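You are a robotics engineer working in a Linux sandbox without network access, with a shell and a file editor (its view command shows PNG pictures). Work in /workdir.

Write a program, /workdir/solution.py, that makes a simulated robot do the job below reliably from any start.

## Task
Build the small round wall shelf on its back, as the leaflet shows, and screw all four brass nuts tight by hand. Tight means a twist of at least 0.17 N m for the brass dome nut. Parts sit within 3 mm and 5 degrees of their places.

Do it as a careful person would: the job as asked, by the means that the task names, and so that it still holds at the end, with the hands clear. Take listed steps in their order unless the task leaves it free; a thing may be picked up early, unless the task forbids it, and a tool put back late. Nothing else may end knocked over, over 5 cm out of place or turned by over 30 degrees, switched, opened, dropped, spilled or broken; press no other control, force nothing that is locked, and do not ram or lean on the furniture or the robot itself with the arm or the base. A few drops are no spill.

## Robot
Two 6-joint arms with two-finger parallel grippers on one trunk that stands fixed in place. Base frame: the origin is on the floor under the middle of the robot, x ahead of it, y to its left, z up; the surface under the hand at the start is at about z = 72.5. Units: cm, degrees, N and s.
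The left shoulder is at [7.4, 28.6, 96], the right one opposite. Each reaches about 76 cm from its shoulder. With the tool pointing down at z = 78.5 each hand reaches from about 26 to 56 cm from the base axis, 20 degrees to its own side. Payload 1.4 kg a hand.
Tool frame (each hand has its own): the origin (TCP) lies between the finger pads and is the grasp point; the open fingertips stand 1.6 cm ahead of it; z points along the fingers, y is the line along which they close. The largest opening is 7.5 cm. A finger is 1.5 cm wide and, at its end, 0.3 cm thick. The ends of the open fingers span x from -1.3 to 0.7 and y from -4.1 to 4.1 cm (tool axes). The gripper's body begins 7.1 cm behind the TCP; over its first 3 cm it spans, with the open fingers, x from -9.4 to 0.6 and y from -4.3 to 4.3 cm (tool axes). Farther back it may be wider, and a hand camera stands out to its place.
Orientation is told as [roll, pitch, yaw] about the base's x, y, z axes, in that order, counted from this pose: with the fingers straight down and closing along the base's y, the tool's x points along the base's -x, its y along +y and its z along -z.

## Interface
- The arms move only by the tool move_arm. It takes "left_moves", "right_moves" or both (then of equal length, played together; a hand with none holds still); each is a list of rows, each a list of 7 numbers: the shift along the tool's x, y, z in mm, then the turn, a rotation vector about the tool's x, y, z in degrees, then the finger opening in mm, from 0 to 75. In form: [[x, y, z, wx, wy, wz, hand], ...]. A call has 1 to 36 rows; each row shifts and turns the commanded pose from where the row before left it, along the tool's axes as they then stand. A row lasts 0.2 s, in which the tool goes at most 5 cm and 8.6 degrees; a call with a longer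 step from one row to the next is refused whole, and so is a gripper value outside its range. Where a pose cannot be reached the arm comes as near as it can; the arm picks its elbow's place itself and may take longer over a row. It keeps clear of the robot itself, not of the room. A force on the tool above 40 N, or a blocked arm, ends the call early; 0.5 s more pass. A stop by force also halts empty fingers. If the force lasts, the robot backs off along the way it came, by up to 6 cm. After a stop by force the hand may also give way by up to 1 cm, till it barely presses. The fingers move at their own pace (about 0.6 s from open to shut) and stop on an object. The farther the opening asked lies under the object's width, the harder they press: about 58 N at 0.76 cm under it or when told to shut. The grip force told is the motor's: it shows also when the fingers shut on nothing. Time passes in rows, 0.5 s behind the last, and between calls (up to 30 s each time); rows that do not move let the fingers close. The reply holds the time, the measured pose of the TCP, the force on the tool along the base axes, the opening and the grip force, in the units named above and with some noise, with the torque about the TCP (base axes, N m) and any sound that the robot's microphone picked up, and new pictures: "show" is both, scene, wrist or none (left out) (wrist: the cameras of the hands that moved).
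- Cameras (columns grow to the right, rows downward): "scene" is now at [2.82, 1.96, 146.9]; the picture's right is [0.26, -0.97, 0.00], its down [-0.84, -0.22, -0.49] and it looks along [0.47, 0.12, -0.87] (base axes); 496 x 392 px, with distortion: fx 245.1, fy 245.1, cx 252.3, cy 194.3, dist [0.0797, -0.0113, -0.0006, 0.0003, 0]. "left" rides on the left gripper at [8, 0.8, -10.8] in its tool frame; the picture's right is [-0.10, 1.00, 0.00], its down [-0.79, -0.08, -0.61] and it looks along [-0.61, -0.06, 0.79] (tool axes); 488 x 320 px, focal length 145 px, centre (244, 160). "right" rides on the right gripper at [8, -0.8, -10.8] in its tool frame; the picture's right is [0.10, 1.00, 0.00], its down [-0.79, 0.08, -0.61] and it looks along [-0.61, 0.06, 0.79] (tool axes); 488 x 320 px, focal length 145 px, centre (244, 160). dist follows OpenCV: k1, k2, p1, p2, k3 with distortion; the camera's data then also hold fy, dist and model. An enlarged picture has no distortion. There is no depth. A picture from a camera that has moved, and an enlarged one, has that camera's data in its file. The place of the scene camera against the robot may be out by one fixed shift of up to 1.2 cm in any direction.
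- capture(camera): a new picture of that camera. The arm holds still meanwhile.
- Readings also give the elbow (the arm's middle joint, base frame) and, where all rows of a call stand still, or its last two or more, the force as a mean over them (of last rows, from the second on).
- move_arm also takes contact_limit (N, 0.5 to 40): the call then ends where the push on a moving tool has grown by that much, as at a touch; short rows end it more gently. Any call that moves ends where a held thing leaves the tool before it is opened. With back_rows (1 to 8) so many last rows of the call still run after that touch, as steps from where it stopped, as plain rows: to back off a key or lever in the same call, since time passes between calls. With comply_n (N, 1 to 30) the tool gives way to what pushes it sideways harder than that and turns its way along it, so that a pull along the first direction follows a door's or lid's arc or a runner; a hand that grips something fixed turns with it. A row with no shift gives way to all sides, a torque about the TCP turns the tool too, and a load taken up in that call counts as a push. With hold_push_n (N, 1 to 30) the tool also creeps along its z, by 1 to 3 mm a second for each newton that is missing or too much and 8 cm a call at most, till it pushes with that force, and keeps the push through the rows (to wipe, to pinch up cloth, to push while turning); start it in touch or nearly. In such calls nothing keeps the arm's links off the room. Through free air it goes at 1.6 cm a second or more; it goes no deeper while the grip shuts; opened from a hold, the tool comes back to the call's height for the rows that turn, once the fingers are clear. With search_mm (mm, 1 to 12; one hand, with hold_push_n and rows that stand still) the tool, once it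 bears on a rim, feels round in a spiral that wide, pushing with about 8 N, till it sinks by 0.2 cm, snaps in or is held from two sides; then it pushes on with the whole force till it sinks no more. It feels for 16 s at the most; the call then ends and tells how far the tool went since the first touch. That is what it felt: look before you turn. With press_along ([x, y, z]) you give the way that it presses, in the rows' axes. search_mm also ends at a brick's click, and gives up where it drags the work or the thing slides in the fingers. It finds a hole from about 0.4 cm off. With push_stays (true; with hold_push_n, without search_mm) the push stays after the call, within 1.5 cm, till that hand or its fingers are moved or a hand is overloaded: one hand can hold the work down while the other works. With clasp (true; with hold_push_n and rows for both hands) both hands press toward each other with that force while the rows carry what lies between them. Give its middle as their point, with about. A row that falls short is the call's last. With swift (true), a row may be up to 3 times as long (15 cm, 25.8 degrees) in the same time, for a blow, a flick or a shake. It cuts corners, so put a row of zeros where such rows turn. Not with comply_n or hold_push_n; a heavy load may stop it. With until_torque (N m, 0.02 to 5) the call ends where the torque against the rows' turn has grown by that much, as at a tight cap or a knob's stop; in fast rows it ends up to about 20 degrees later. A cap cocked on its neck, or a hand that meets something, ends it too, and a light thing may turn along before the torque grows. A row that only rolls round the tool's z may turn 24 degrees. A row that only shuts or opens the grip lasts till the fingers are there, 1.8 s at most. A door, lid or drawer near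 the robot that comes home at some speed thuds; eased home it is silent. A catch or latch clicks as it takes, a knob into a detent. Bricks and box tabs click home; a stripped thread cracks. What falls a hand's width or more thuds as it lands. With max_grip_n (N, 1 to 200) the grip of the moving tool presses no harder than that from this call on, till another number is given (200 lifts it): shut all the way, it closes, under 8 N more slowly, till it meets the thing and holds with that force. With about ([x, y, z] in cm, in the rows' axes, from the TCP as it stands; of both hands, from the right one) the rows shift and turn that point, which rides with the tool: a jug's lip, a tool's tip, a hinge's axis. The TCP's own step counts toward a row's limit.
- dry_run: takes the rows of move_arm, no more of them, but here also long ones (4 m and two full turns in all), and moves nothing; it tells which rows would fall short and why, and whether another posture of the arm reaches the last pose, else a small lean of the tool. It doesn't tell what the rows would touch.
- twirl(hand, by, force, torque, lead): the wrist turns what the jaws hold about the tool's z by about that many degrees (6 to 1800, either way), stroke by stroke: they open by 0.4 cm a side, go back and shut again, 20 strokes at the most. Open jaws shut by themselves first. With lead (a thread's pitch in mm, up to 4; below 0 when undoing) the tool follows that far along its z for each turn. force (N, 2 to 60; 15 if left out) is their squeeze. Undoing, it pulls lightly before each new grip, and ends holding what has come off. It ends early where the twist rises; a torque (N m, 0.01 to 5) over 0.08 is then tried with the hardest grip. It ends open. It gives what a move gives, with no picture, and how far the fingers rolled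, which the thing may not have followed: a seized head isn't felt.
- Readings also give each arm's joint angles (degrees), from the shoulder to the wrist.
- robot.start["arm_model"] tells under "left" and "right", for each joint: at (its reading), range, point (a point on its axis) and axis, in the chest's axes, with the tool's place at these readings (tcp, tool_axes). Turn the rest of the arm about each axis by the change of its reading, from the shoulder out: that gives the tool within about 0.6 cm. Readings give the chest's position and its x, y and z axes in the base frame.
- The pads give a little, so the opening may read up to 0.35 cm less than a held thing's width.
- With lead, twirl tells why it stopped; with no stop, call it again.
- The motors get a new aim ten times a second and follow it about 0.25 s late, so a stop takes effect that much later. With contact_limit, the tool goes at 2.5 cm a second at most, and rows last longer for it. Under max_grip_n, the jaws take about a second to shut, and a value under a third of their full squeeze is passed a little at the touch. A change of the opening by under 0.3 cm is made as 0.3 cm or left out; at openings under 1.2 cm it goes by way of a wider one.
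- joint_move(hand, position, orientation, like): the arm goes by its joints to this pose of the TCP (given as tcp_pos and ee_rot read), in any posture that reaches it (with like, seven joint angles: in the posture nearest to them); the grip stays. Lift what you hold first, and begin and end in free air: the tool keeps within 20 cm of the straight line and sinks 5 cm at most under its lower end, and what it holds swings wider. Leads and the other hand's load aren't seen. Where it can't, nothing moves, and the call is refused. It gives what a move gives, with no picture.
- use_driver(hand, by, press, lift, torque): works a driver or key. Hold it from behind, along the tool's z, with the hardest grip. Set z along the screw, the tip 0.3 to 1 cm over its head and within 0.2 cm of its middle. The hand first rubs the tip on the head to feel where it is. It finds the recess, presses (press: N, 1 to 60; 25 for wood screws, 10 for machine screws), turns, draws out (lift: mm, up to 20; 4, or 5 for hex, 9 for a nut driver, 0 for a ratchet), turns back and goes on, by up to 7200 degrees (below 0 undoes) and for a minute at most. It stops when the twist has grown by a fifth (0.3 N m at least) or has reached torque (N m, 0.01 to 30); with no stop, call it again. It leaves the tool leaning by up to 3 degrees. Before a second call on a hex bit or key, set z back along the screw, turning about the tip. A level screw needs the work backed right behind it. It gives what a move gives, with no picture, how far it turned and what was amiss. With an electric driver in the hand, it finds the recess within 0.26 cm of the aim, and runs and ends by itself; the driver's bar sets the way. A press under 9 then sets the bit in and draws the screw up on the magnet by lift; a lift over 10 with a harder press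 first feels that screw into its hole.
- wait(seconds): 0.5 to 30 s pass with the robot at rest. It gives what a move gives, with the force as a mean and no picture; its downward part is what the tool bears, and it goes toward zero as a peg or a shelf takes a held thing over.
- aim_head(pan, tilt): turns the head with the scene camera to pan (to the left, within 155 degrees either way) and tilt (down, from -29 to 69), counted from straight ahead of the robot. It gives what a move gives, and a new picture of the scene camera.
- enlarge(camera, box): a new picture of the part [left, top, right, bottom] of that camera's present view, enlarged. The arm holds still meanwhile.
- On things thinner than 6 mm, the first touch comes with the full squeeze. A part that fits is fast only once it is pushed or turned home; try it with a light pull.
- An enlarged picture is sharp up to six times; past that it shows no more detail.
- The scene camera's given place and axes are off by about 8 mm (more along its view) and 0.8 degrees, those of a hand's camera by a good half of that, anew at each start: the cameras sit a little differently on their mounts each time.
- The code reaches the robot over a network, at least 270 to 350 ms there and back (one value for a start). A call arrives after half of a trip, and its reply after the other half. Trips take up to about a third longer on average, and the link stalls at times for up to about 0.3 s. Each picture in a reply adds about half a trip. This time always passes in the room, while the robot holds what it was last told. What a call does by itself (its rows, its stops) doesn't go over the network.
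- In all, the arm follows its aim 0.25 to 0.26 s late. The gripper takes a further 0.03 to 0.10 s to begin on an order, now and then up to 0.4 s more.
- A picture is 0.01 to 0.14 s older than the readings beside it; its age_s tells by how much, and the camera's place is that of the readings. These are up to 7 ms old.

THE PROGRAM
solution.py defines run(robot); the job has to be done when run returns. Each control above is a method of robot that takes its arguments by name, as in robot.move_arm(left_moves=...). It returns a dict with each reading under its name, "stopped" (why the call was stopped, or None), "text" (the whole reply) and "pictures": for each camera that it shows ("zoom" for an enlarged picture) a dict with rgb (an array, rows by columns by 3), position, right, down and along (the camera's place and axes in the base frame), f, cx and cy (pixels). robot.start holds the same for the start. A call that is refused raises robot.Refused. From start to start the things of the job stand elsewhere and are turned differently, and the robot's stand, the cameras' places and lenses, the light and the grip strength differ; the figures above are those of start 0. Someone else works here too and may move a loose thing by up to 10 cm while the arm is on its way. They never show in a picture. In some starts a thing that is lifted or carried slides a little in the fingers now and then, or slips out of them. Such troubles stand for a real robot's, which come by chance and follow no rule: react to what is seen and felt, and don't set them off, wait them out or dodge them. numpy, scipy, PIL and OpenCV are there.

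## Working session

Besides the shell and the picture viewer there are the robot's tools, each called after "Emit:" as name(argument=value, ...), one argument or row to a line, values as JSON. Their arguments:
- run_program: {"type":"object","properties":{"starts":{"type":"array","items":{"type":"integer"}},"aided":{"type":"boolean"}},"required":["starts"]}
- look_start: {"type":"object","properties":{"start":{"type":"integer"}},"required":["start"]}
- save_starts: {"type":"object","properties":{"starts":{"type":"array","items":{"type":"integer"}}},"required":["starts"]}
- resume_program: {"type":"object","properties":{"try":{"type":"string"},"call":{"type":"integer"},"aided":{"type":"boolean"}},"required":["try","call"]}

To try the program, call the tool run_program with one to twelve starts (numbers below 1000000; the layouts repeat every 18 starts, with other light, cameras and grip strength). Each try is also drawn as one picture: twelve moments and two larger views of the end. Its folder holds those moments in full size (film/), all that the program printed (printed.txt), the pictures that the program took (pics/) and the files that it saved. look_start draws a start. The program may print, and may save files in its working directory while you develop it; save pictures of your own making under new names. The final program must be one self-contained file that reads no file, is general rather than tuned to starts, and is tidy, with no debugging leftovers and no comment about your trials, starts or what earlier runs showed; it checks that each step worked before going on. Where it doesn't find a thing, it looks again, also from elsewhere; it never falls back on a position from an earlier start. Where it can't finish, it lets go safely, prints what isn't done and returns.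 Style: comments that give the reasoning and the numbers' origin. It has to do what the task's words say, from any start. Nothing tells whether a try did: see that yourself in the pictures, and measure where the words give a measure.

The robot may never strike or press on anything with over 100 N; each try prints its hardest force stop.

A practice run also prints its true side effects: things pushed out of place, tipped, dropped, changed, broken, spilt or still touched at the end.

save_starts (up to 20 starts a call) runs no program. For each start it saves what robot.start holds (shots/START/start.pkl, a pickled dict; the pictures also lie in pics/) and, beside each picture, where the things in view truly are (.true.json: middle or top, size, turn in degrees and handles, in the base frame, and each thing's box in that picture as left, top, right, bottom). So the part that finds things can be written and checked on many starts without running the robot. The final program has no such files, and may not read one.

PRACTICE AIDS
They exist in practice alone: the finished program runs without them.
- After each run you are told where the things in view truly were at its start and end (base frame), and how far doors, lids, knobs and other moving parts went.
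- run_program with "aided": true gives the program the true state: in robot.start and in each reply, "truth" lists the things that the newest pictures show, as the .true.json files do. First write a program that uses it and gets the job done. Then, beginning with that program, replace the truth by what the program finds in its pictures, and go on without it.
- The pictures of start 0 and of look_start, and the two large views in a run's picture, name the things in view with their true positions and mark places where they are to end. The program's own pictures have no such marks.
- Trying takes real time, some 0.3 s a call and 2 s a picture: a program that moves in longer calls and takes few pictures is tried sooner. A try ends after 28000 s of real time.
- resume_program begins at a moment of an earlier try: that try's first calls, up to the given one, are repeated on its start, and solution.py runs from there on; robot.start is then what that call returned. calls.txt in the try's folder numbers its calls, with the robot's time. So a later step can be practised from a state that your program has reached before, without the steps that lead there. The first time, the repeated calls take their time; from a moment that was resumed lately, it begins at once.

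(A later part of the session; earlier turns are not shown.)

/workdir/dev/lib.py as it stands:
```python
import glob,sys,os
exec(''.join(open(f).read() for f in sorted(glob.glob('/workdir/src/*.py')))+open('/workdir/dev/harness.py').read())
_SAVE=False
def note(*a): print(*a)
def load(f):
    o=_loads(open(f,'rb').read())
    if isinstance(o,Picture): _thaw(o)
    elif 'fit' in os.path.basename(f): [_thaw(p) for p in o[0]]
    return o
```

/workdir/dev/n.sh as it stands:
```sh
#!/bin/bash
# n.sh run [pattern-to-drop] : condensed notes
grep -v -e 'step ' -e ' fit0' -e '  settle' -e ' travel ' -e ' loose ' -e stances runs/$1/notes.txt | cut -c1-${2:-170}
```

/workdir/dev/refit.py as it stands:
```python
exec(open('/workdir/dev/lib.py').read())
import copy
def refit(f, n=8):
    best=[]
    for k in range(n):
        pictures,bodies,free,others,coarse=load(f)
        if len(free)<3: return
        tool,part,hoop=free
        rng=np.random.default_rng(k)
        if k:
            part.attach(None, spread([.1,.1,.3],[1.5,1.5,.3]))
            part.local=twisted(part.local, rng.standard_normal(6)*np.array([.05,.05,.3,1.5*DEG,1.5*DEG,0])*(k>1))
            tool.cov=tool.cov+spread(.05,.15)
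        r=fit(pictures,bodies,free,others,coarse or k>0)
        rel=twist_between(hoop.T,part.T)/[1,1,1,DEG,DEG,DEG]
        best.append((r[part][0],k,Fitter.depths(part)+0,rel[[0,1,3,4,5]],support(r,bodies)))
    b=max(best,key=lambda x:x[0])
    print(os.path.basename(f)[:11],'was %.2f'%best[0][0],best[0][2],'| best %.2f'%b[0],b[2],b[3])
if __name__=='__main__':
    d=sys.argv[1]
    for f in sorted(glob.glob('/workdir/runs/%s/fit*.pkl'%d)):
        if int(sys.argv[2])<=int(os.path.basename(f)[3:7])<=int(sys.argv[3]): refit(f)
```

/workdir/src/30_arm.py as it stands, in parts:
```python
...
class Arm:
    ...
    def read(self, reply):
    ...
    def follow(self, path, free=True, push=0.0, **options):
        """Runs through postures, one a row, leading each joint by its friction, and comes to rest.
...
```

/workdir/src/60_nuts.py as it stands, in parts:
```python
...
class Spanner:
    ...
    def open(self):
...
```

```bash
cd /workdir; grep -h -e 'out of reach' runs/026_start*/calls.log | cut -c1-420 | head -12; grep -A14 -e '^#284 ' runs/026_start33/calls.log | grep -e right_j -e right_tcp; grep -A14 -e '^#372 ' runs/026_start33/calls.log | grep -e right_j -e right_tcp;  grep -B3 'TROUBLE' runs/026_start32/notes.txt | cut -c1-200 | grep -v -e ^left_ -e ^right_; grep -B12 TROUBLE runs/026_start32/notes.txt | grep -e travel -e STOPPED -e joint | cut -c1-200; python3 -c "
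import pickle,glob
s=pickle.load(open(glob.glob('shots/*/start.pkl')[0],'rb')); print(s['arm_model']['right']['range'])"
```

```text
left hand out of reach, approached as far as the arm can: row 1 (row 1: the arm can't take that pose from this posture; short by 0.0 cm and 3.0 degrees)
left hand out of reach, approached as far as the arm can: row 8 (row 8: the arm can't take that pose from this posture; short by 0.5 cm and 0.0 degrees)
right hand out of reach, approached as far as the arm can: row 22 (row 22: the arm would meet the robot's body; short by 0.3 cm and 4.0 degrees)
right hand out of reach, approached as far as the arm can: row 13 (row 13: the arm would meet the robot's body; short by 0.1 cm and 3.0 degrees)
right hand out of reach, approached as far as the arm can: row 13 (row 13: the arm would meet the robot's body; short by 0.2 cm and 8.0 degrees)
right hand out of reach, approached as far as the arm can: row 13 (row 13: the arm would meet the robot's body; short by 0.1 cm and 7.0 degrees)
right hand out of reach, approached as far as the arm can: row 14 (row 14: the arm would meet the robot's body; short by 0.1 cm and 8.0 degrees)
right_tcp_pos: [22.14, -20.74, 86.74]
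right_tcp_pos: [23.37, -33.21, 87.61]
left hand out
[1054 1935s 3026] TROUBLE the near left nut Trouble('the left arm was stopped on its way')
[1053 1932s 3022] travel left [ 38.32  25.85  87.99  66.36 112.71  95.66] room 2.6 25
[1054 1935s 3026] STOPPED None t: 1934.9
left_joint angles: [62.2, 64.1, 0.0, 20.3, 68.9, 87.5, -0.8]
[[-148.0, 173.0], [-88.0, 118.0], [0.0, 0.0], [2.0, 175.0], [-88.0, 88.0], [2.0, 178.0], [-118.0, 118.0]]
```

```bash
cd /workdir; grep -v -e 'step ' runs/026_start23/notes.txt | awk -F'[][ ]' '$2>=495 && $2<=549' | grep -v -e ' fit0' -e '  settle' -e ' loose' | cut -c1-200;  awk '/^#54[2-6] /,/^right_elbow/' runs/026_start23/calls.log | grep -e '^#' -e right_tcp -e right_ee -e right_wr -e right_mom -e right_wid | tr '\n' ' ' | sed 's/#/\n#/g; s/right_//g'; echo; dev/n.sh 026_start32 150 | sed -n '/CHECKPOINT the front hoop/,$p' | grep -e NUT -e TWIST -e CHECK -e direct -e relay | cut -c1-120
```

```text
[497 821s 1121] width 2.39
[498 821s 1122] in hand [ 0.17 -0.    1.27] height 0.08 tilt 0.4
[499 824s 1125] travel right [ 34.91  45.32  55.24  71.48  70.26 -91.4 ] room 2.6 26
[518 855s 1163] pre [-0.03  0.02  0.04 -0.21  0.15  0.41] bias [-0.14 -0.65  1.16 -0.6  -0.19  0.07]
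[521 859s 1172] DIP to 0.7 push 2 [0.15] rel [ 0.06 -0.12  0.18  0.01 -0.46] lack [ 0.1   0.61 -0.09  0.12 -0.07  0.02]
[524 863s 1183] DIP to 0.7 push 4 [0.15] rel [ 0.06 -0.12  0.24  0.06 -0.46] lack [ 0.01  0.65 -0.08  0.03 -0.    0.01]
[527 867s 1195] DIP to 0.7 push 5 [0.15] rel [ 0.06 -0.12  0.31  0.12 -0.48] lack [-0.    0.72 -0.17  0.03  0.05  0.02]
[527 867s 1195] SNAG 0.0
[538 880s 1223] pre [ 0.01  0.01 -0.13 -0.49 -0.77 -2.03] bias [-0.14 -0.65  0.8  -0.2  -0.22  0.15]
[541 884s 1234] DIP to 0.7 push 2 [0.2] rel [ 0.02 -0.06  0.32  0.91  2.09] lack [ 0.05  0.42  0.24  0.05 -0.07  0.12]
[549 898s 1266] TROUBLE the far right nut Trouble('the part or the back hoop is not where it was')
[549 898s 1266] travel right [-57.7  19.   82.   77.   90.  -17. ] room 2.8 24

#542 move_arm {'moves': 15, 'swift': True} tcp_pos: [45.02, -0.18, 89.11] ee_rot: [6.3, -19.7, -55.5] wrist_force: [-2.0, -2.7, -2.0] moment: [-0.14, 0.37, 0.1] width: 2.36 
#543 move_arm {'moves': 2} tcp_pos: [45.06, -0.17, 89.1] ee_rot: [6.5, -19.6, -55.9] wrist_force: [-0.4, -0.8, -0.8] moment: [0.02, 0.07, 0.07] width: 4.19 
#544 move_arm {'moves': 2} tcp_pos: [45.11, -0.14, 89.14] ee_rot: [6.6, -19.6, -55.9] wrist_force: [-0.1, -0.6, 0.0] moment: [-0.02, 0.03, 0.05] width: 4.19 
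#545 move_arm {'moves': 2} tcp_pos: [45.11, -0.14, 89.14] ee_rot: [6.6, -19.6, -55.9] wrist_force: [0.1, -0.8, 0.2] moment: [-0.01, 0.03, 0.04] width: 4.19 
#546 move_arm {'moves': 15, 'swift': True} tcp_pos: [45.59, -0.81, 89.11] ee_rot: [-5.8, -19.2, 127.9] wrist_force: [5.3, 3.0, 0.6] moment: [-0.08, 0.05, -0.06] width: 4.19 
[463 773s 1065] CHECKPOINT the front hoop
[467 788s 1080] direct right yaw -11 lean 20 cost 18
[505 848s 1168] NUT turned 117 gap 0.50 hand off [-0.12  0.2  -0.16]
[530 897s 1248] NUT turned 595 gap 0.36 hand off [ 0.09  0.12 -0.02]
[556 947s 1332] NUT turned 1073 gap 0.23 hand off [-0.06  0.11  0.03]
[581 996s 1420] NUT turned 1552 gap 0.10 hand off [ 0.11  0.15 -0.06]
[606 1058s 1546] NUT turned 2031 gap -0.03 hand off [-0.03  0.08 -0.05]
[615 1082s 1594] TWIST -1 Mz 0.30 trailing 0.52 w 2.22
[616 1083s 1599] TWIST 3 Mz 0.32 trailing 0.55 w 2.21
[617 1084s 1604] TWIST 6 Mz 0.42 trailing 0.59 w 2.21
[622 1087s 1614] NUT turned 2164 gap -0.04 hand off [-0.09  0.05  0.11]
[622 1087s 1614] CHECKPOINT the far right nut
[625 1098s 1621] direct right yaw -12 lean 20 cost 12
[676 1182s 1738] NUT turned 175 gap 0.56 hand off [-0.01 -0.12  0.07]
[707 1243s 1855] NUT turned 890 gap 0.36 hand off [ 0.17  0.01 -0.02]
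[738 1304s 1971] NUT turned 1606 gap 0.16 hand off [0.18 0.09 0.09]
[763 1378s 2129] TWIST 4 Mz 0.31 trailing 0.11 w 2.26
[764 1379s 2134] TWIST 7 Mz 0.34 trailing 0.15 w 2.26
[765 1381s 2139] TWIST 11 Mz 0.45 trailing 0.18 w 2.26
[766 1382s 2144] TWIST 15 Mz 0.53 trailing 0.21 w 2.26
[767 1384s 2149] TWIST 18 Mz 0.65 trailing 0.26 w 2.26
[768 1385s 2154] TWIST 22 Mz 0.69 trailing 0.29 w 2.26
[769 1387s 2160] TWIST 25 Mz 0.82 trailing 0.35 w 2.26
[774 1390s 2169] NUT turned 2167 gap -0.01 hand off [-0.09 -0.12 -0.02]
[774 1390s 2169] CHECKPOINT the near right nut
[777 1401s 2180] relay right yaw -20 lean 30 cost 30 to [ 31.48 -18.42  73.4 ] [ 0.39  0.32 -0.87]
[796 1449s 2217] direct left yaw -62 lean 25 cost 17
[897 1589s 2455] NUT turned 150 gap 0.49 hand off [0.05 0.17 0.1 ]
[924 1643s 2543] NUT turned 748 gap 0.34 hand off [-0.03 -0.09 -0.23]
[954 1700s 2634] NUT turned 1345 gap 0.20 hand off [-0.3  -0.24  0.01]
[982 1766s 2776] NUT turned 1943 gap 0.06 hand off [-0.03 -0.27 -0.04]
[1002 1825s 2917] TWIST 2 Mz 0.28 trailing 0.30 w 2.22
[1003 1826s 2921] TWIST 5 Mz 0.37 trailing 0.39 w 2.22
[1004 1828s 2926] TWIST 9 Mz 0.47 trailing 0.37 w 2.22
[1009 1831s 2935] NUT turned 2381 gap -0.05 hand off [-0.04 -0.13  0.08]
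[1009 1831s 2935] CHECKPOINT the far left nut
[1013 1845s 2948] relay right yaw -15 lean 30 cost 26 to [ 31.48 -18.42  73.4 ] [ 0.39  0.32 -0.87]
[1034 1897s 2985] direct left yaw -62 lean 25 cost 15
[1073 1984s 3070] direct left yaw -62 lean 25 cost 15
[1108 2043s 3156] NUT turned 178 gap 0.56 hand off [-0.01  0.42 -0.33]
[1134 2099s 3238] NUT turned 897 gap 0.33 hand off [0.16 0.1  0.08]
[1161 2154s 3338] NUT turned 1615 gap 0.12 hand off [ 0.17 -0.03  0.08]
[1180 2222s 3506] TWIST 1 Mz 0.31 trailing 0.33 w 2.22
[1181 2223s 3511] TWIST 5 Mz 0.44 trailing 0.35 w 2.22
[1186 2226s 3521] NUT turned 2165 gap -0.01 hand off [ 0.15 -0.29  0.16]
[1186 2226s 3521] CHECKPOINT the near left nut
```

```bash
cd /workdir; for s in 22 23 27 32; do echo $s $(grep -e DIP -e SLIDE runs/026_start$s/notes.txt | grep -E '\[ ?-?[0-9.]+ +-?[0-9.]+ +-?[0-9.]+ +-?[0-9.]+ *\] rel' | awk -F'[][ ]' '{print $2}' | tr '\n' ' '); done; cat > /tmp/rf.py <<'E'
exec(open('/workdir/dev/refit.py').read().split("if __name__")[0])
import re
d=sys.argv[1]; n=0
for l in open('/workdir/runs/%s/notes.txt'%d):
    m=re.search(r'^\[(\d+) .*(DIP|SLIDE) to (\S+) push (\S+) \[(.*?)\]',l)
    if m and len(m[5].split())==4 and n<int(sys.argv[2]):
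        n+=1; print(m[2][0],m[3],m[4],end=' '); refit(sorted(glob.glob('/workdir/runs/%s/fit%04d*.pkl'%(d,int(m[1]))))[0],4)
E
( (python3 /tmp/rf.py 026_start23 10; echo; python3 /tmp/rf.py 026_start32 7) > /tmp/r1 & (python3 /tmp/rf.py 026_start22 11; echo; python3 /tmp/rf.py 026_start27 9) > /tmp/r2; wait); cat /tmp/r1 /tmp/r2 | sed 's/fit0[0-9_]* //; s/was \([0-9.]*\) \[[^]]*\]/\1/'
```

```text
22 345 348 351 354 357 360 363 379 382 385 388 404 407 410 413 429 432 448 451 505 508 511 514 517 520 523 526 529 532 548 551
23 435 438 441 466 469 472 475 478 481 484
27 493 496 499 502 505 508 511 514 517 531 534 537 540 556 559 562 565 581 584 587 590 606 609 612 615 631 634 637 648 651 654 657 660 663 666 682 685 688 691
32 429 432 435 438 441 457 460
D 0.9 4 0.91 | best 0.92 [ 0.27  0.16  0.02 -0.08] [-0.13 -0.    0.27  1.17  0.1 ]
D 0.9 8 0.91 | best 0.92 [ 0.53  0.37  0.03 -0.11] [-0.11  0.01  0.4   2.36  0.22]
D 0.9 12 0.93 | best 0.93 [1.04 0.68 0.32 0.02] [-0.1   0.04  0.93  3.29  0.28]
D 0.9 4 0.90 | best 0.91 [0.2  0.23 0.18 0.2 ] [-0.02  0.04 -0.08  0.11 -0.02]
D 0.9 8 0.92 | best 0.92 [0.52 0.34 0.27 0.12] [-0.04  0.04  0.44  1.12  0.01]
D 0.9 12 0.91 | best 0.92 [1.57 1.57 0.89 0.9 ] [-0.1   0.03 -0.01  3.23  0.11]
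S 1.8 4 0.89 | best 0.89 [1.25 1.28 1.18 1.2 ] [-0.07  0.04 -0.08  0.37  0.08]
S 2.0 4 0.90 | best 0.90 [1.26 1.29 1.18 1.21] [-0.07  0.04 -0.09  0.36  0.09]
S 2.0 8 0.90 | best 0.90 [1.32 1.32 1.24 1.24] [-0.06  0.03 -0.02  0.37  0.11]
S 2.0 12 0.89 | best 0.89 [1.62 1.63 1.57 1.57] [-0.06  0.03 -0.03  0.23  0.13]

D 0.9 4 0.74 | best 0.94 [0.37 0.46 0.33 0.4 ] [ 0.03 -0.01 -0.21  0.32  0.14]
D 0.9 8 0.94 | best 0.94 [0.7  0.76 0.81 0.87] [ 0.01  0.02 -0.14 -0.43  0.19]
S 1.6 4 0.94 | best 0.94 [0.69 0.77 0.81 0.88] [ 0.01  0.02 -0.18 -0.46  0.28]
S 1.6 8 0.95 | best 0.95 [0.66 0.81 0.85 0.98] [ 0.01  0.02 -0.38 -0.75  0.22]
S 1.6 12 0.47 | best 0.93 [0.7  1.28 1.13 1.61] [ 0.01  0.   -1.46 -1.73  0.3 ]
D 1.6 4 0.64 | best 0.93 [0.9  1.25 0.37 0.66] [-0.02  0.03 -0.87  2.76  0.04]
D 1.6 8 0.90 | best 0.91 [1.62 1.61 1.63 1.62] [0.   0.04 0.07 0.09 0.16]
D 0.9 4 0.96 | best 0.96 [0.53 0.55 0.4  0.42] [-0.03  0.01 -0.05  0.71  0.05]
S 1.3 4 0.96 | best 0.96 [0.53 0.57 0.4  0.43] [-0.03  0.02 -0.1   0.69  0.05]
S 1.3 8 0.77 | best 0.97 [0.8  0.84 0.39 0.42] [-0.03  0.03 -0.11  2.05  0.12]
S 1.6 4 0.77 | best 0.97 [0.74 0.8  0.47 0.52] [-0.03  0.04 -0.17  1.36  0.13]
S 1.6 8 0.76 | best 0.97 [0.82 0.85 0.49 0.52] [-0.03  0.04 -0.09  1.65  0.15]
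S 1.6 12 0.38 | best 0.96 [1.32 1.34 0.49 0.51] [-0.06  0.03 -0.07  4.01  0.13]
S 1.6 16 0.50 | best 0.76 [1.83 1.89 0.98 1.03] [ 0.13  0.05 -0.15  4.17 -0.06]
D 1.9 4 0.71 | best 0.94 [1.07 1.   1.37 1.31] [ 0.05  0.04  0.2  -1.38  0.  ]
D 1.9 8 0.75 | best 0.95 [1.54 1.53 1.46 1.45] [0.01 0.04 0.03 0.49 0.  ]
D 1.9 12 0.75 | best 0.95 [1.68 1.64 1.48 1.44] [-0.    0.03  0.12  1.05 -0.05]
D 1.9 16 0.77 | best 0.96 [1.68 1.71 1.45 1.47] [-0.    0.03 -0.07  1.24 -0.05]

D 0.9 4 0.91 | best 0.91 [0.16 0.12 0.22 0.19] [ 0.02  0.07  0.08 -0.19  0.07]
D 0.9 8 0.92 | best 0.92 [0.37 0.11 0.57 0.35] [ 0.03  0.07  0.68 -0.9  -0.05]
D 0.9 12 0.90 | best 0.90 [1.34 0.66 1.56 0.99] [ 0.02  0.05  1.73 -1.16 -0.27]
S 1.6 4 0.89 | best 0.89 [1.33 0.74 1.55 1.05] [ 0.03  0.05  1.51 -1.1  -0.28]
S 1.6 8 0.89 | best 0.89 [1.38 1.24 1.59 1.47] [ 0.02  0.03  0.38 -0.93 -0.15]
S 2.0 4 0.89 | best 0.89 [1.38 1.26 1.59 1.49] [ 0.03  0.04  0.31 -0.93 -0.12]
S 2.0 8 0.88 | best 0.89 [1.38 1.26 1.6  1.49] [ 0.03  0.03  0.32 -0.93 -0.12]
S 2.0 12 0.89 | best 0.89 [1.38 1.29 1.59 1.52] [ 0.02  0.04  0.22 -0.93 -0.11]
S 2.0 16 0.88 | best 0.88 [1.44 1.38 1.6  1.55] [ 0.02  0.04  0.17 -0.65 -0.06]
```

```bash
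cd /workdir; dev/n.sh 026_start24 150 | sed -n '/CHECKPOINT the short plank/,$p' | grep -v ' fit[0-9]' | sed -n '1,32p' | sed 's/ lack.*//; s/ bias.*//' ; dev/n.sh 026_start21 150 | sed -n '/CHECKPOINT survey/,/CHECKPOINT the long/p' | grep -v ' fit[0-9]' | grep -e SLIDE -e DIP -e SNAG | sed -n '3,16p'
```

```text
[152 261s 366] CHECKPOINT the short plank
[155 271s 374] identify spacer 0.97 tilt 0 [ 31.07 -20.27  72.99] [-0. -0.  1.]
[155 271s 374] direct right yaw 51 lean 45 cost 43
[168 294s 427] width 1.43
[169 294s 429] in hand [ 0.22 -0.01  1.55] height -0.79 tilt 0.1
[190 325s 470] pre [-0.05 -0.02 -0.02  0.07  0.16  0.44]
[193 329s 478] DIP to 0.9 push 0 [-0.07] rel [ 0.14  0.09 -0.11 -0.28 -0.47]
[196 333s 489] DIP to 0.9 push 2 [-0.07] rel [ 0.41  0.28  0.12 -0.82 -0.43]
[199 337s 500] DIP to 0.9 push 4 [1.31] rel [ 0.74  0.51  0.08 -0.72 -0.37]
[203 340s 512] SLIDE to 2.2 push 0 [1.58] rel [ 0.76  0.5   0.68 -1.92 -0.18]
[207 345s 527] SLIDE to 2.5 push 0 [1.68] rel [ 0.75  0.53  0.84 -2.02 -0.09]
[211 349s 539] SLIDE to 2.5 push 2 [1.72] rel [ 0.72  0.55  1.05 -2.07  0.02]
[215 354s 554] SLIDE to 2.5 push 4 [1.86] rel [ 0.72  0.53  1.05 -1.97  0.19]
[219 358s 567] SLIDE to 2.8 push 0 [1.85] rel [ 0.71  0.53  1.07 -1.98  0.2 ]
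[223 363s 580] SLIDE to 2.8 push 2 [2.25] rel [ 0.7   0.55  0.9  -1.72  0.53]
[227 367s 590] SLIDE to 3.0 push 0 [2.3] rel [ 0.7   0.54  1.08 -1.8   0.12]
[231 372s 601] SLIDE to 3.0 push 2 [2.59] rel [ 0.69  0.54  1.12 -1.83  0.49]
[236 377s 614] TROUBLE the far right spacer Trouble('the part or the back hoop is not where it was')
[238 388s 621] AGAIN 0.93 [48.83  8.31 73.41] -0.3192938652524974 was [48.87  8.31] -0.16112583488572205
[240 388s 623] AGAIN 0.98 [48.56 42.45 75.28] 0.7010413062903414 was [48.57 42.47] 0.6892211976257183
[244 399s 638] identify spacer 0.97 tilt 0 [ 63.56 -24.29  73.92] [-0.  0.  1.]
[244 399s 638] direct right yaw 6 lean 35 cost 8
[250 410s 646] width 1.43
[251 410s 647] in hand [ 0.38 -0.01  1.38] height 0.05 tilt 0.1
[267 434s 677] pre [-0.03  0.01  0.06 -0.49  0.74  0.29]
[270 438s 683] DIP to 0.9 push 0 [0.73] rel [-0.1  -0.04  0.11 -0.11 -0.25]
[274 442s 691] SLIDE to 1.6 push 0 [0.72] rel [ 0.01 -0.03  0.11 -0.42 -0.16]
[278 446s 703] SLIDE to 1.6 push 2 [0.71] rel [ 0.01  0.    0.11 -0.4  -0.14]
[282 451s 715] SLIDE to 1.6 push 4 [0.72] rel [ 0.03 -0.01  0.14 -0.38 -0.09]
[282 451s 715] SNAG 0.7194152320319205
[296 468s 757] pre [ 0.06  0.02 -0.1   0.46 -0.66  0.01]
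[299 472s 768] DIP to 1.6 push 0 [0.72] rel [ 0.02  0.04 -0.4   0.6   0.03]
[60 100s 113] SLIDE to 2.9 push 0 [3.13 3.27] rel [-0.08 -0.03 -0.36  0.73 -0.19] lack [ 0.06 -0.83  0.83 -0.62  0.12 -0.19]
[63 104s 122] SLIDE to 7.1 push 0 [6.55 6.58] rel [-0.12 -0.   -0.07  0.26 -0.18] lack [ 0.    0.21  0.76 -1.13  0.01 -0.26]
[66 108s 131] SLIDE to 10.6 push 0 [ 9.88 10.01] rel [-0.21 -0.02 -0.34  0.38 -0.32] lack [-0.06  0.4   0.63 -1.29 -0.01 -0.28]
[69 113s 140] SLIDE to 13.0 push 0 [12.27 12.36] rel [-0.17  0.   -0.22  0.04 -0.21] lack [-0.09  0.69  0.45 -1.23 -0.12 -0.41]
[72 116s 149] SLIDE to 13.0 push 0 [12.29 12.41] rel [-0.13 -0.   -0.31 -0.04 -0.26] lack [-0.13  0.85  0.25 -1.09 -0.32 -0.37]
[75 120s 158] SLIDE to 13.0 push 2 [12.38 12.52] rel [-0.21  0.04 -0.36  0.37 -0.22] lack [-0.22  0.73  0.23 -0.85 -0.28 -0.4 ]
[78 123s 168] SLIDE to 13.0 push 4 [12.31 12.56] rel [-0.24  0.01 -0.65  0.56 -0.39] lack [-0.24  0.48  0.77 -1.44 -0.28 -0.51]
[78 123s 168] SNAG 12.306661244896375
[94 142s 213] DIP to 13.0 push 0 [12.27 12.26] rel [-0.23 -0.    0.01  0.66 -0.46] lack [-0.05  0.74  0.04  0.14  0.02  0.  ]
[97 146s 222] DIP to 13.0 push 2 [12.21 12.21] rel [-0.22  0.01  0.    0.71 -0.53] lack [-0.1   0.85  0.15 -0.06 -0.02 -0.01]
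[100 149s 231] DIP to 13.0 push 4 [12.37 12.56] rel [-0.23 -0.05 -0.5   0.81 -0.38] lack [ 0.02  0.65  0.1   0.08 -0.    0.01]
[100 149s 231] SNAG 12.373984541969477
[116 167s 277] DIP to 13.0 push 0 [12.42 12.36] rel [-0.03  0.01  0.17 -0.51 -0.28] lack [ 0.04  0.67 -0.01  0.23  0.02  0.14]
[119 171s 285] DIP to 13.0 push 2 [12.43 12.37] rel [-0.03  0.02  0.18 -0.5  -0.32] lack [-0.05  0.68  0.08 -0.02  0.    0.06]
```

```bash
cd /workdir/runs; grep -e 'AGAIN' -e 'TROUBLE' -e 'NUT' 026_start23/notes.txt | cut -c1-140; python3 -c "
import cv2,glob,numpy as np
a=cv2.imread(glob.glob('026_start23/fit0541*jpg')[0])[:,:1968]; b=cv2.imread(sorted(glob.glob('026_start23/fit0549*jpg'))[-1])
a=np.pad(a,((0,0),(0,b.shape[1]-a.shape[1]),(0,0)))
cv2.imwrite('/tmp/a.png',cv2.resize(np.vstack([a,b]),None,fx=.55,fy=.55,interpolation=cv2.INTER_AREA))"
```

```text
[549 898s 1266] TROUBLE the far right nut Trouble('the part or the back hoop is not where it was')
[551 910s 1273] AGAIN 0.90 [40.41  8.96 73.39] 5.607372741724689 was [40.99  9.29] -0.20675608433663817
[556 918s 1281] NUT turned 182 gap 0.52 hand off [0.44 0.5  3.44]
[570 944s 1314] NUT turned 362 gap 0.46 hand off [-0.04 -0.03  0.78]
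[601 1008s 1433] TROUBLE the far right nut Trouble('the part or the back hoop is not where it was')
[603 1021s 1440] AGAIN 0.84 [34.57  5.42 73.4 ] 48.10933885303095 was [40.48  8.96] 5.658890321022348
[608 1030s 1449] NUT turned 1078 gap 0.23 hand off [3.76 2.43 1.39]
[622 1056s 1494] TROUBLE the far right nut Trouble('the part or the back hoop is not where it was')
[624 1068s 1511] AGAIN 0.85 [35.84  5.91 73.4 ] 52.05979584989117 was [34.59  5.43] 48.184524528128335
[625 1068s 1512] TROUBLE the far right nut Trouble("a place is out of the right arm's reach")
```

View /tmp/a.png

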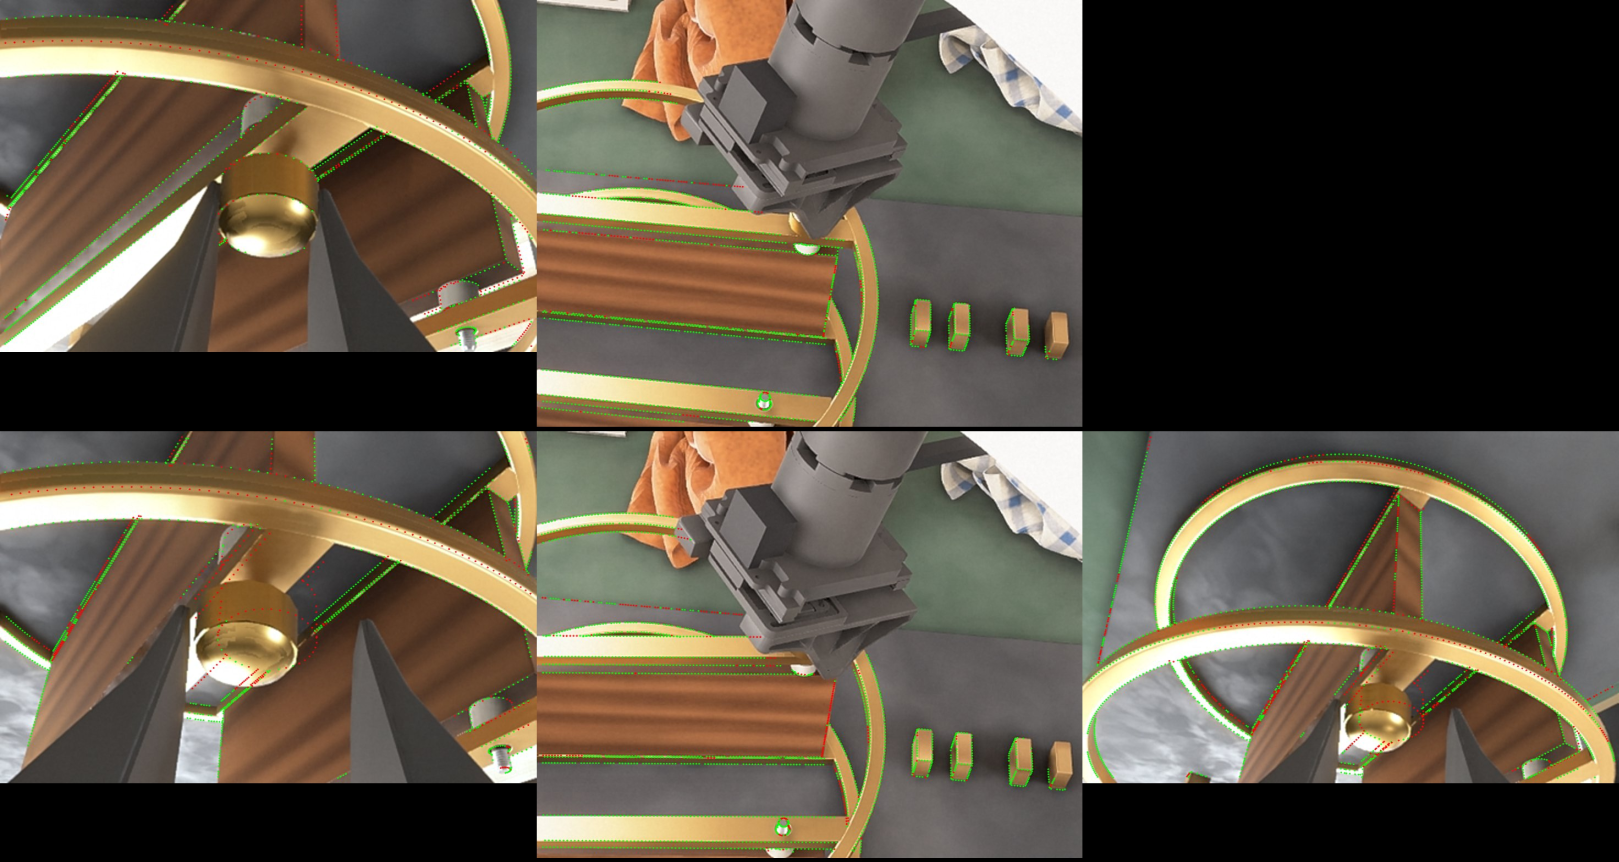

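```bash
cd /workdir; cat > dev/calls.py <<'E'
import sys,re
d,a,b,side=sys.argv[1],int(sys.argv[2]),int(sys.argv[3]),sys.argv[4]
for blk in re.split(r'^#',open('/workdir/runs/%s/calls.log'%d).read(),flags=re.M)[1:]:
    n=int(blk.split()[0])
    if a<=n<=b and 'move_arm' in blk.split('\n')[0]:
        g=lambda k:re.search(side+'_'+k+r': (.*)',blk)[1].replace(' ','')
        print(n,re.sub(r"move_arm|'\w+_moves': |[{}']",'',blk.split('\n')[0].split(' ',1)[1]),g('tcp_pos'),g('ee_rot'),'F',g('wrist_force'),g('width'),g('joint angles') if len(sys.argv)>5 else '')
E
python3 dev/calls.py 026_start23 557 598 right j | grep -v '^[0-9]* *2 .* 4\.[12]' | head -24; python3 - <<'E'
import pickle,numpy as np
np.set_printoptions(precision=1,suppress=True,linewidth=200)
f=open('/workdir/runs/026_start23/follow.pkl','rb');L=[]
try:
    while 1:L.append(pickle.load(f))
except EOFError:pass
for x in L[-26:-12]: print(x[1],'->',x[2],'lack',x[2]-x[5],x[8])
E
```

```text
557  9 [46.15,-0.72,88.18] [-4.7,-19.4,127.5] F [4.5,2.1,-0.9] 4.19 [34.5,51.4,0.0,51.9,72.7,70.5,-91.5]
559  5, swift: True [46.15,-0.53,88.37] [-5.5,-19.3,128.0] F [4.7,2.1,-1.5] 4.19 [34.7,50.7,0.0,52.8,71.9,70.5,-91.6]
560  6 [46.16,-0.43,89.57] [-6.1,-19.8,128.4] F [-2.8,-1.7,-1.7] 4.19 [34.5,50.4,0.0,50.7,73.8,69.9,-91.9]
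561  3 [46.17,-0.45,89.08] [-6.0,-19.8,128.8] F [-1.7,0.1,-1.3] 4.19 [34.5,50.5,0.0,51.7,73.0,69.9,-92.4]
562  2 [46.14,-0.49,89.07] [-5.9,-19.8,128.8] F [-4.3,-2.0,0.6] 2.39 [34.5,50.5,0.0,51.7,73.0,69.9,-92.4]
563  15, swift: True [45.57,-0.02,89.02] [5.9,-19.6,-55.5] F [-9.5,-9.0,-1.3] 2.39 [38.9,49.9,0.0,52.8,72.6,109.9,92.6]
564  2 [45.73,-0.01,89.07] [6.1,-19.6,-55.6] F [1.1,1.1,0.3] 2.39 [38.8,50.0,0.0,52.5,72.5,109.9,92.5]
567  15, swift: True [46.19,-0.44,89.95] [-7.2,-19.3,128.3] F [-1.8,-0.4,-0.7] 4.19 [34.7,48.8,0.0,52.8,72.0,70.4,-91.3]
571  6 [46.26,-0.34,88.84] [-7.2,-19.3,128.3] F [8.2,5.7,0.8] 4.19 [34.7,49.1,0.0,54.9,69.7,70.4,-91.3]
573  2 [46.08,-0.43,88.99] [-6.8,-19.2,127.9] F [-4.1,-2.2,-1.1] 2.39 [34.8,48.9,0.0,54.7,70.2,70.6,-90.9]
574  15, swift: True [45.65,0.18,88.97] [6.1,-19.4,-55.5] F [-2.0,-0.8,0.2] 2.39 [39.0,50.2,0.0,52.5,72.4,109.8,92.6]
575  2 [45.73,0.16,88.98] [6.3,-19.4,-55.5] F [3.1,1.2,-0.4] 2.39 [38.9,50.2,0.0,52.4,72.3,109.7,92.5]
578  15, swift: True [46.15,-0.41,89.69] [-7.0,-19.3,128.3] F [-9.4,-4.8,-2.5] 4.19 [34.7,48.9,0.0,53.1,71.7,70.4,-91.3]
579  6 [46.35,-0.24,89.43] [-7.5,-19.2,128.4] F [4.5,2.1,1.7] 4.19 [34.8,49.2,0.0,53.4,70.8,70.5,-91.2]
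580  3 [46.0,-0.44,88.68] [-6.4,-19.3,128.1] F [-3.3,-1.7,-2.5] 4.19 [34.8,49.2,0.0,54.9,70.2,70.5,-91.2]
581  3 [46.33,-0.28,89.52] [-7.3,-19.1,128.0] F [-4.3,-3.8,-0.4] 4.19 [34.9,49.1,0.0,53.4,70.9,70.7,-90.8]
582  2 [46.31,-0.34,89.51] [-7.2,-19.1,127.9] F [-2.1,-1.4,0.7] 2.39 [34.8,49.1,0.0,53.3,71.0,70.7,-90.8]
583  15, swift: True [45.75,0.11,89.43] [6.4,-20.0,-55.5] F [-1.9,-2.4,0.4] 2.39 [39.1,50.1,0.0,51.6,73.2,110.4,92.5]
586  15, swift: True [46.29,-0.38,89.23] [-6.7,-19.2,128.4] F [-3.0,-2.0,-1.7] 4.19 [34.7,49.8,0.0,52.6,71.8,70.6,-91.5]
587  2 [46.68,-0.12,89.26] [-7.8,-19.1,128.8] F [3.7,3.3,2.3] 2.36 [34.7,49.9,0.0,52.5,70.8,70.6,-91.6]
588  15, swift: True [46.11,0.15,89.2] [7.2,-20.7,-55.8] F [-1.6,-2.7,-0.5] 2.23 [39.1,50.0,0.0,52.3,71.7,111.1,92.5]
589  2 [46.23,0.16,89.26] [7.4,-20.7,-55.9] F [5.4,4.8,3.2] 2.23 [39.0,50.1,0.0,52.1,71.7,111.2,92.4]
593  2 [46.52,-0.21,89.11] [-7.5,-19.0,128.8] F [-5.4,-2.4,1.0] 2.23 [34.7,49.8,0.0,52.9,70.8,70.6,-91.7]
594  15, swift: True [46.1,0.12,89.09] [6.9,-20.6,-55.4] F [4.0,2.4,0.5] 2.23 [39.0,50.3,0.0,52.2,71.8,111.0,92.1]
[ 35.   48.9  54.6  72.   70.2 -93.7] -> [ 39.3  47.6  56.8  70.5 110.7  93.5] lack [ 0.  -0.1  0.1 -0.2  0.7  0.7] False
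[ 39.2  47.7  56.5  70.6 110.   93. ] -> [ 35.   47.6  56.5  70.1  70.5 -91.4] lack [ 0.1 -0.6  0.9 -1.  -0.1 -0.2] True
[ 34.8  48.2  55.6  71.1  70.6 -91.2] -> [-57.7  19.   82.   77.   90.  -17. ] lack [-0.4  0.7 -1.4  0.8  0.  -0.4] True
[-57.3  18.3  83.4  76.2  90.  -16.6] -> [ 34.8  50.4  44.6  79.2  70.5 -91.6] lack [-0.1  0.2  0.6  1.  -0.  -0. ] True
[ 35.   50.2  44.   78.2  70.5 -91.6] -> [ 34.7  49.8  52.7  71.8  70.4 -91.3] lack [ 0.2 -1.6  0.8 -0.8 -0.1  0.2] True
[ 34.5  51.4  51.9  72.7  70.5 -91.5] -> [ 34.8  49.8  52.7  71.8  70.4 -91.4] lack [ 0.1 -0.9 -0.  -0.  -0.1  0.2] True
[ 34.7  50.7  52.8  71.8  70.5 -91.6] -> [ 34.7  50.7  51.1  73.2  70.2 -91.8] lack [ 0.1  0.3  0.4 -0.6  0.3  0. ] True
[ 34.5  50.5  51.7  73.   69.9 -92.4] -> [ 39.2  50.3  51.7  73.4 110.5  93.4] lack [ 0.2  0.4 -1.1  0.8  0.6  0.8] False
[ 38.8  50.1  52.5  72.5 109.9  92.5] -> [ 34.8  49.7  52.9  71.7  70.5 -91.5] lack [ 0.1  0.9  0.1 -0.3  0.  -0.3] True
[ 34.7  48.8  52.8  72.   70.4 -91.3] -> [ 34.7  48.8  54.6  70.3  70.4 -91.2] lack [-0.  -0.3 -0.3  0.6  0.   0.1] True
[ 34.8  48.9  54.7  70.2  70.6 -90.9] -> [ 39.1  50.4  51.7  73.3 110.5  93.4] lack [ 0.1  0.2 -0.8  0.9  0.8  0.8] False
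[ 38.9  50.2  52.4  72.3 109.7  92.5] -> [ 34.8  49.8  52.8  71.6  70.5 -91.5] lack [ 0.   0.9 -0.3 -0.1  0.  -0.2] True
[ 34.8  49.   53.1  71.7  70.4 -91.3] -> [ 34.8  49.   54.4  70.3  70.4 -91.2] lack [-0.1 -0.2  1.1 -0.4 -0.1 -0. ] True
[ 34.8  49.1  53.3  71.   70.7 -90.8] -> [ 39.1  50.4  51.8  73.2 110.5  93.3] lack [0.1 0.3 0.2 0.  0.2 0.8] False
```

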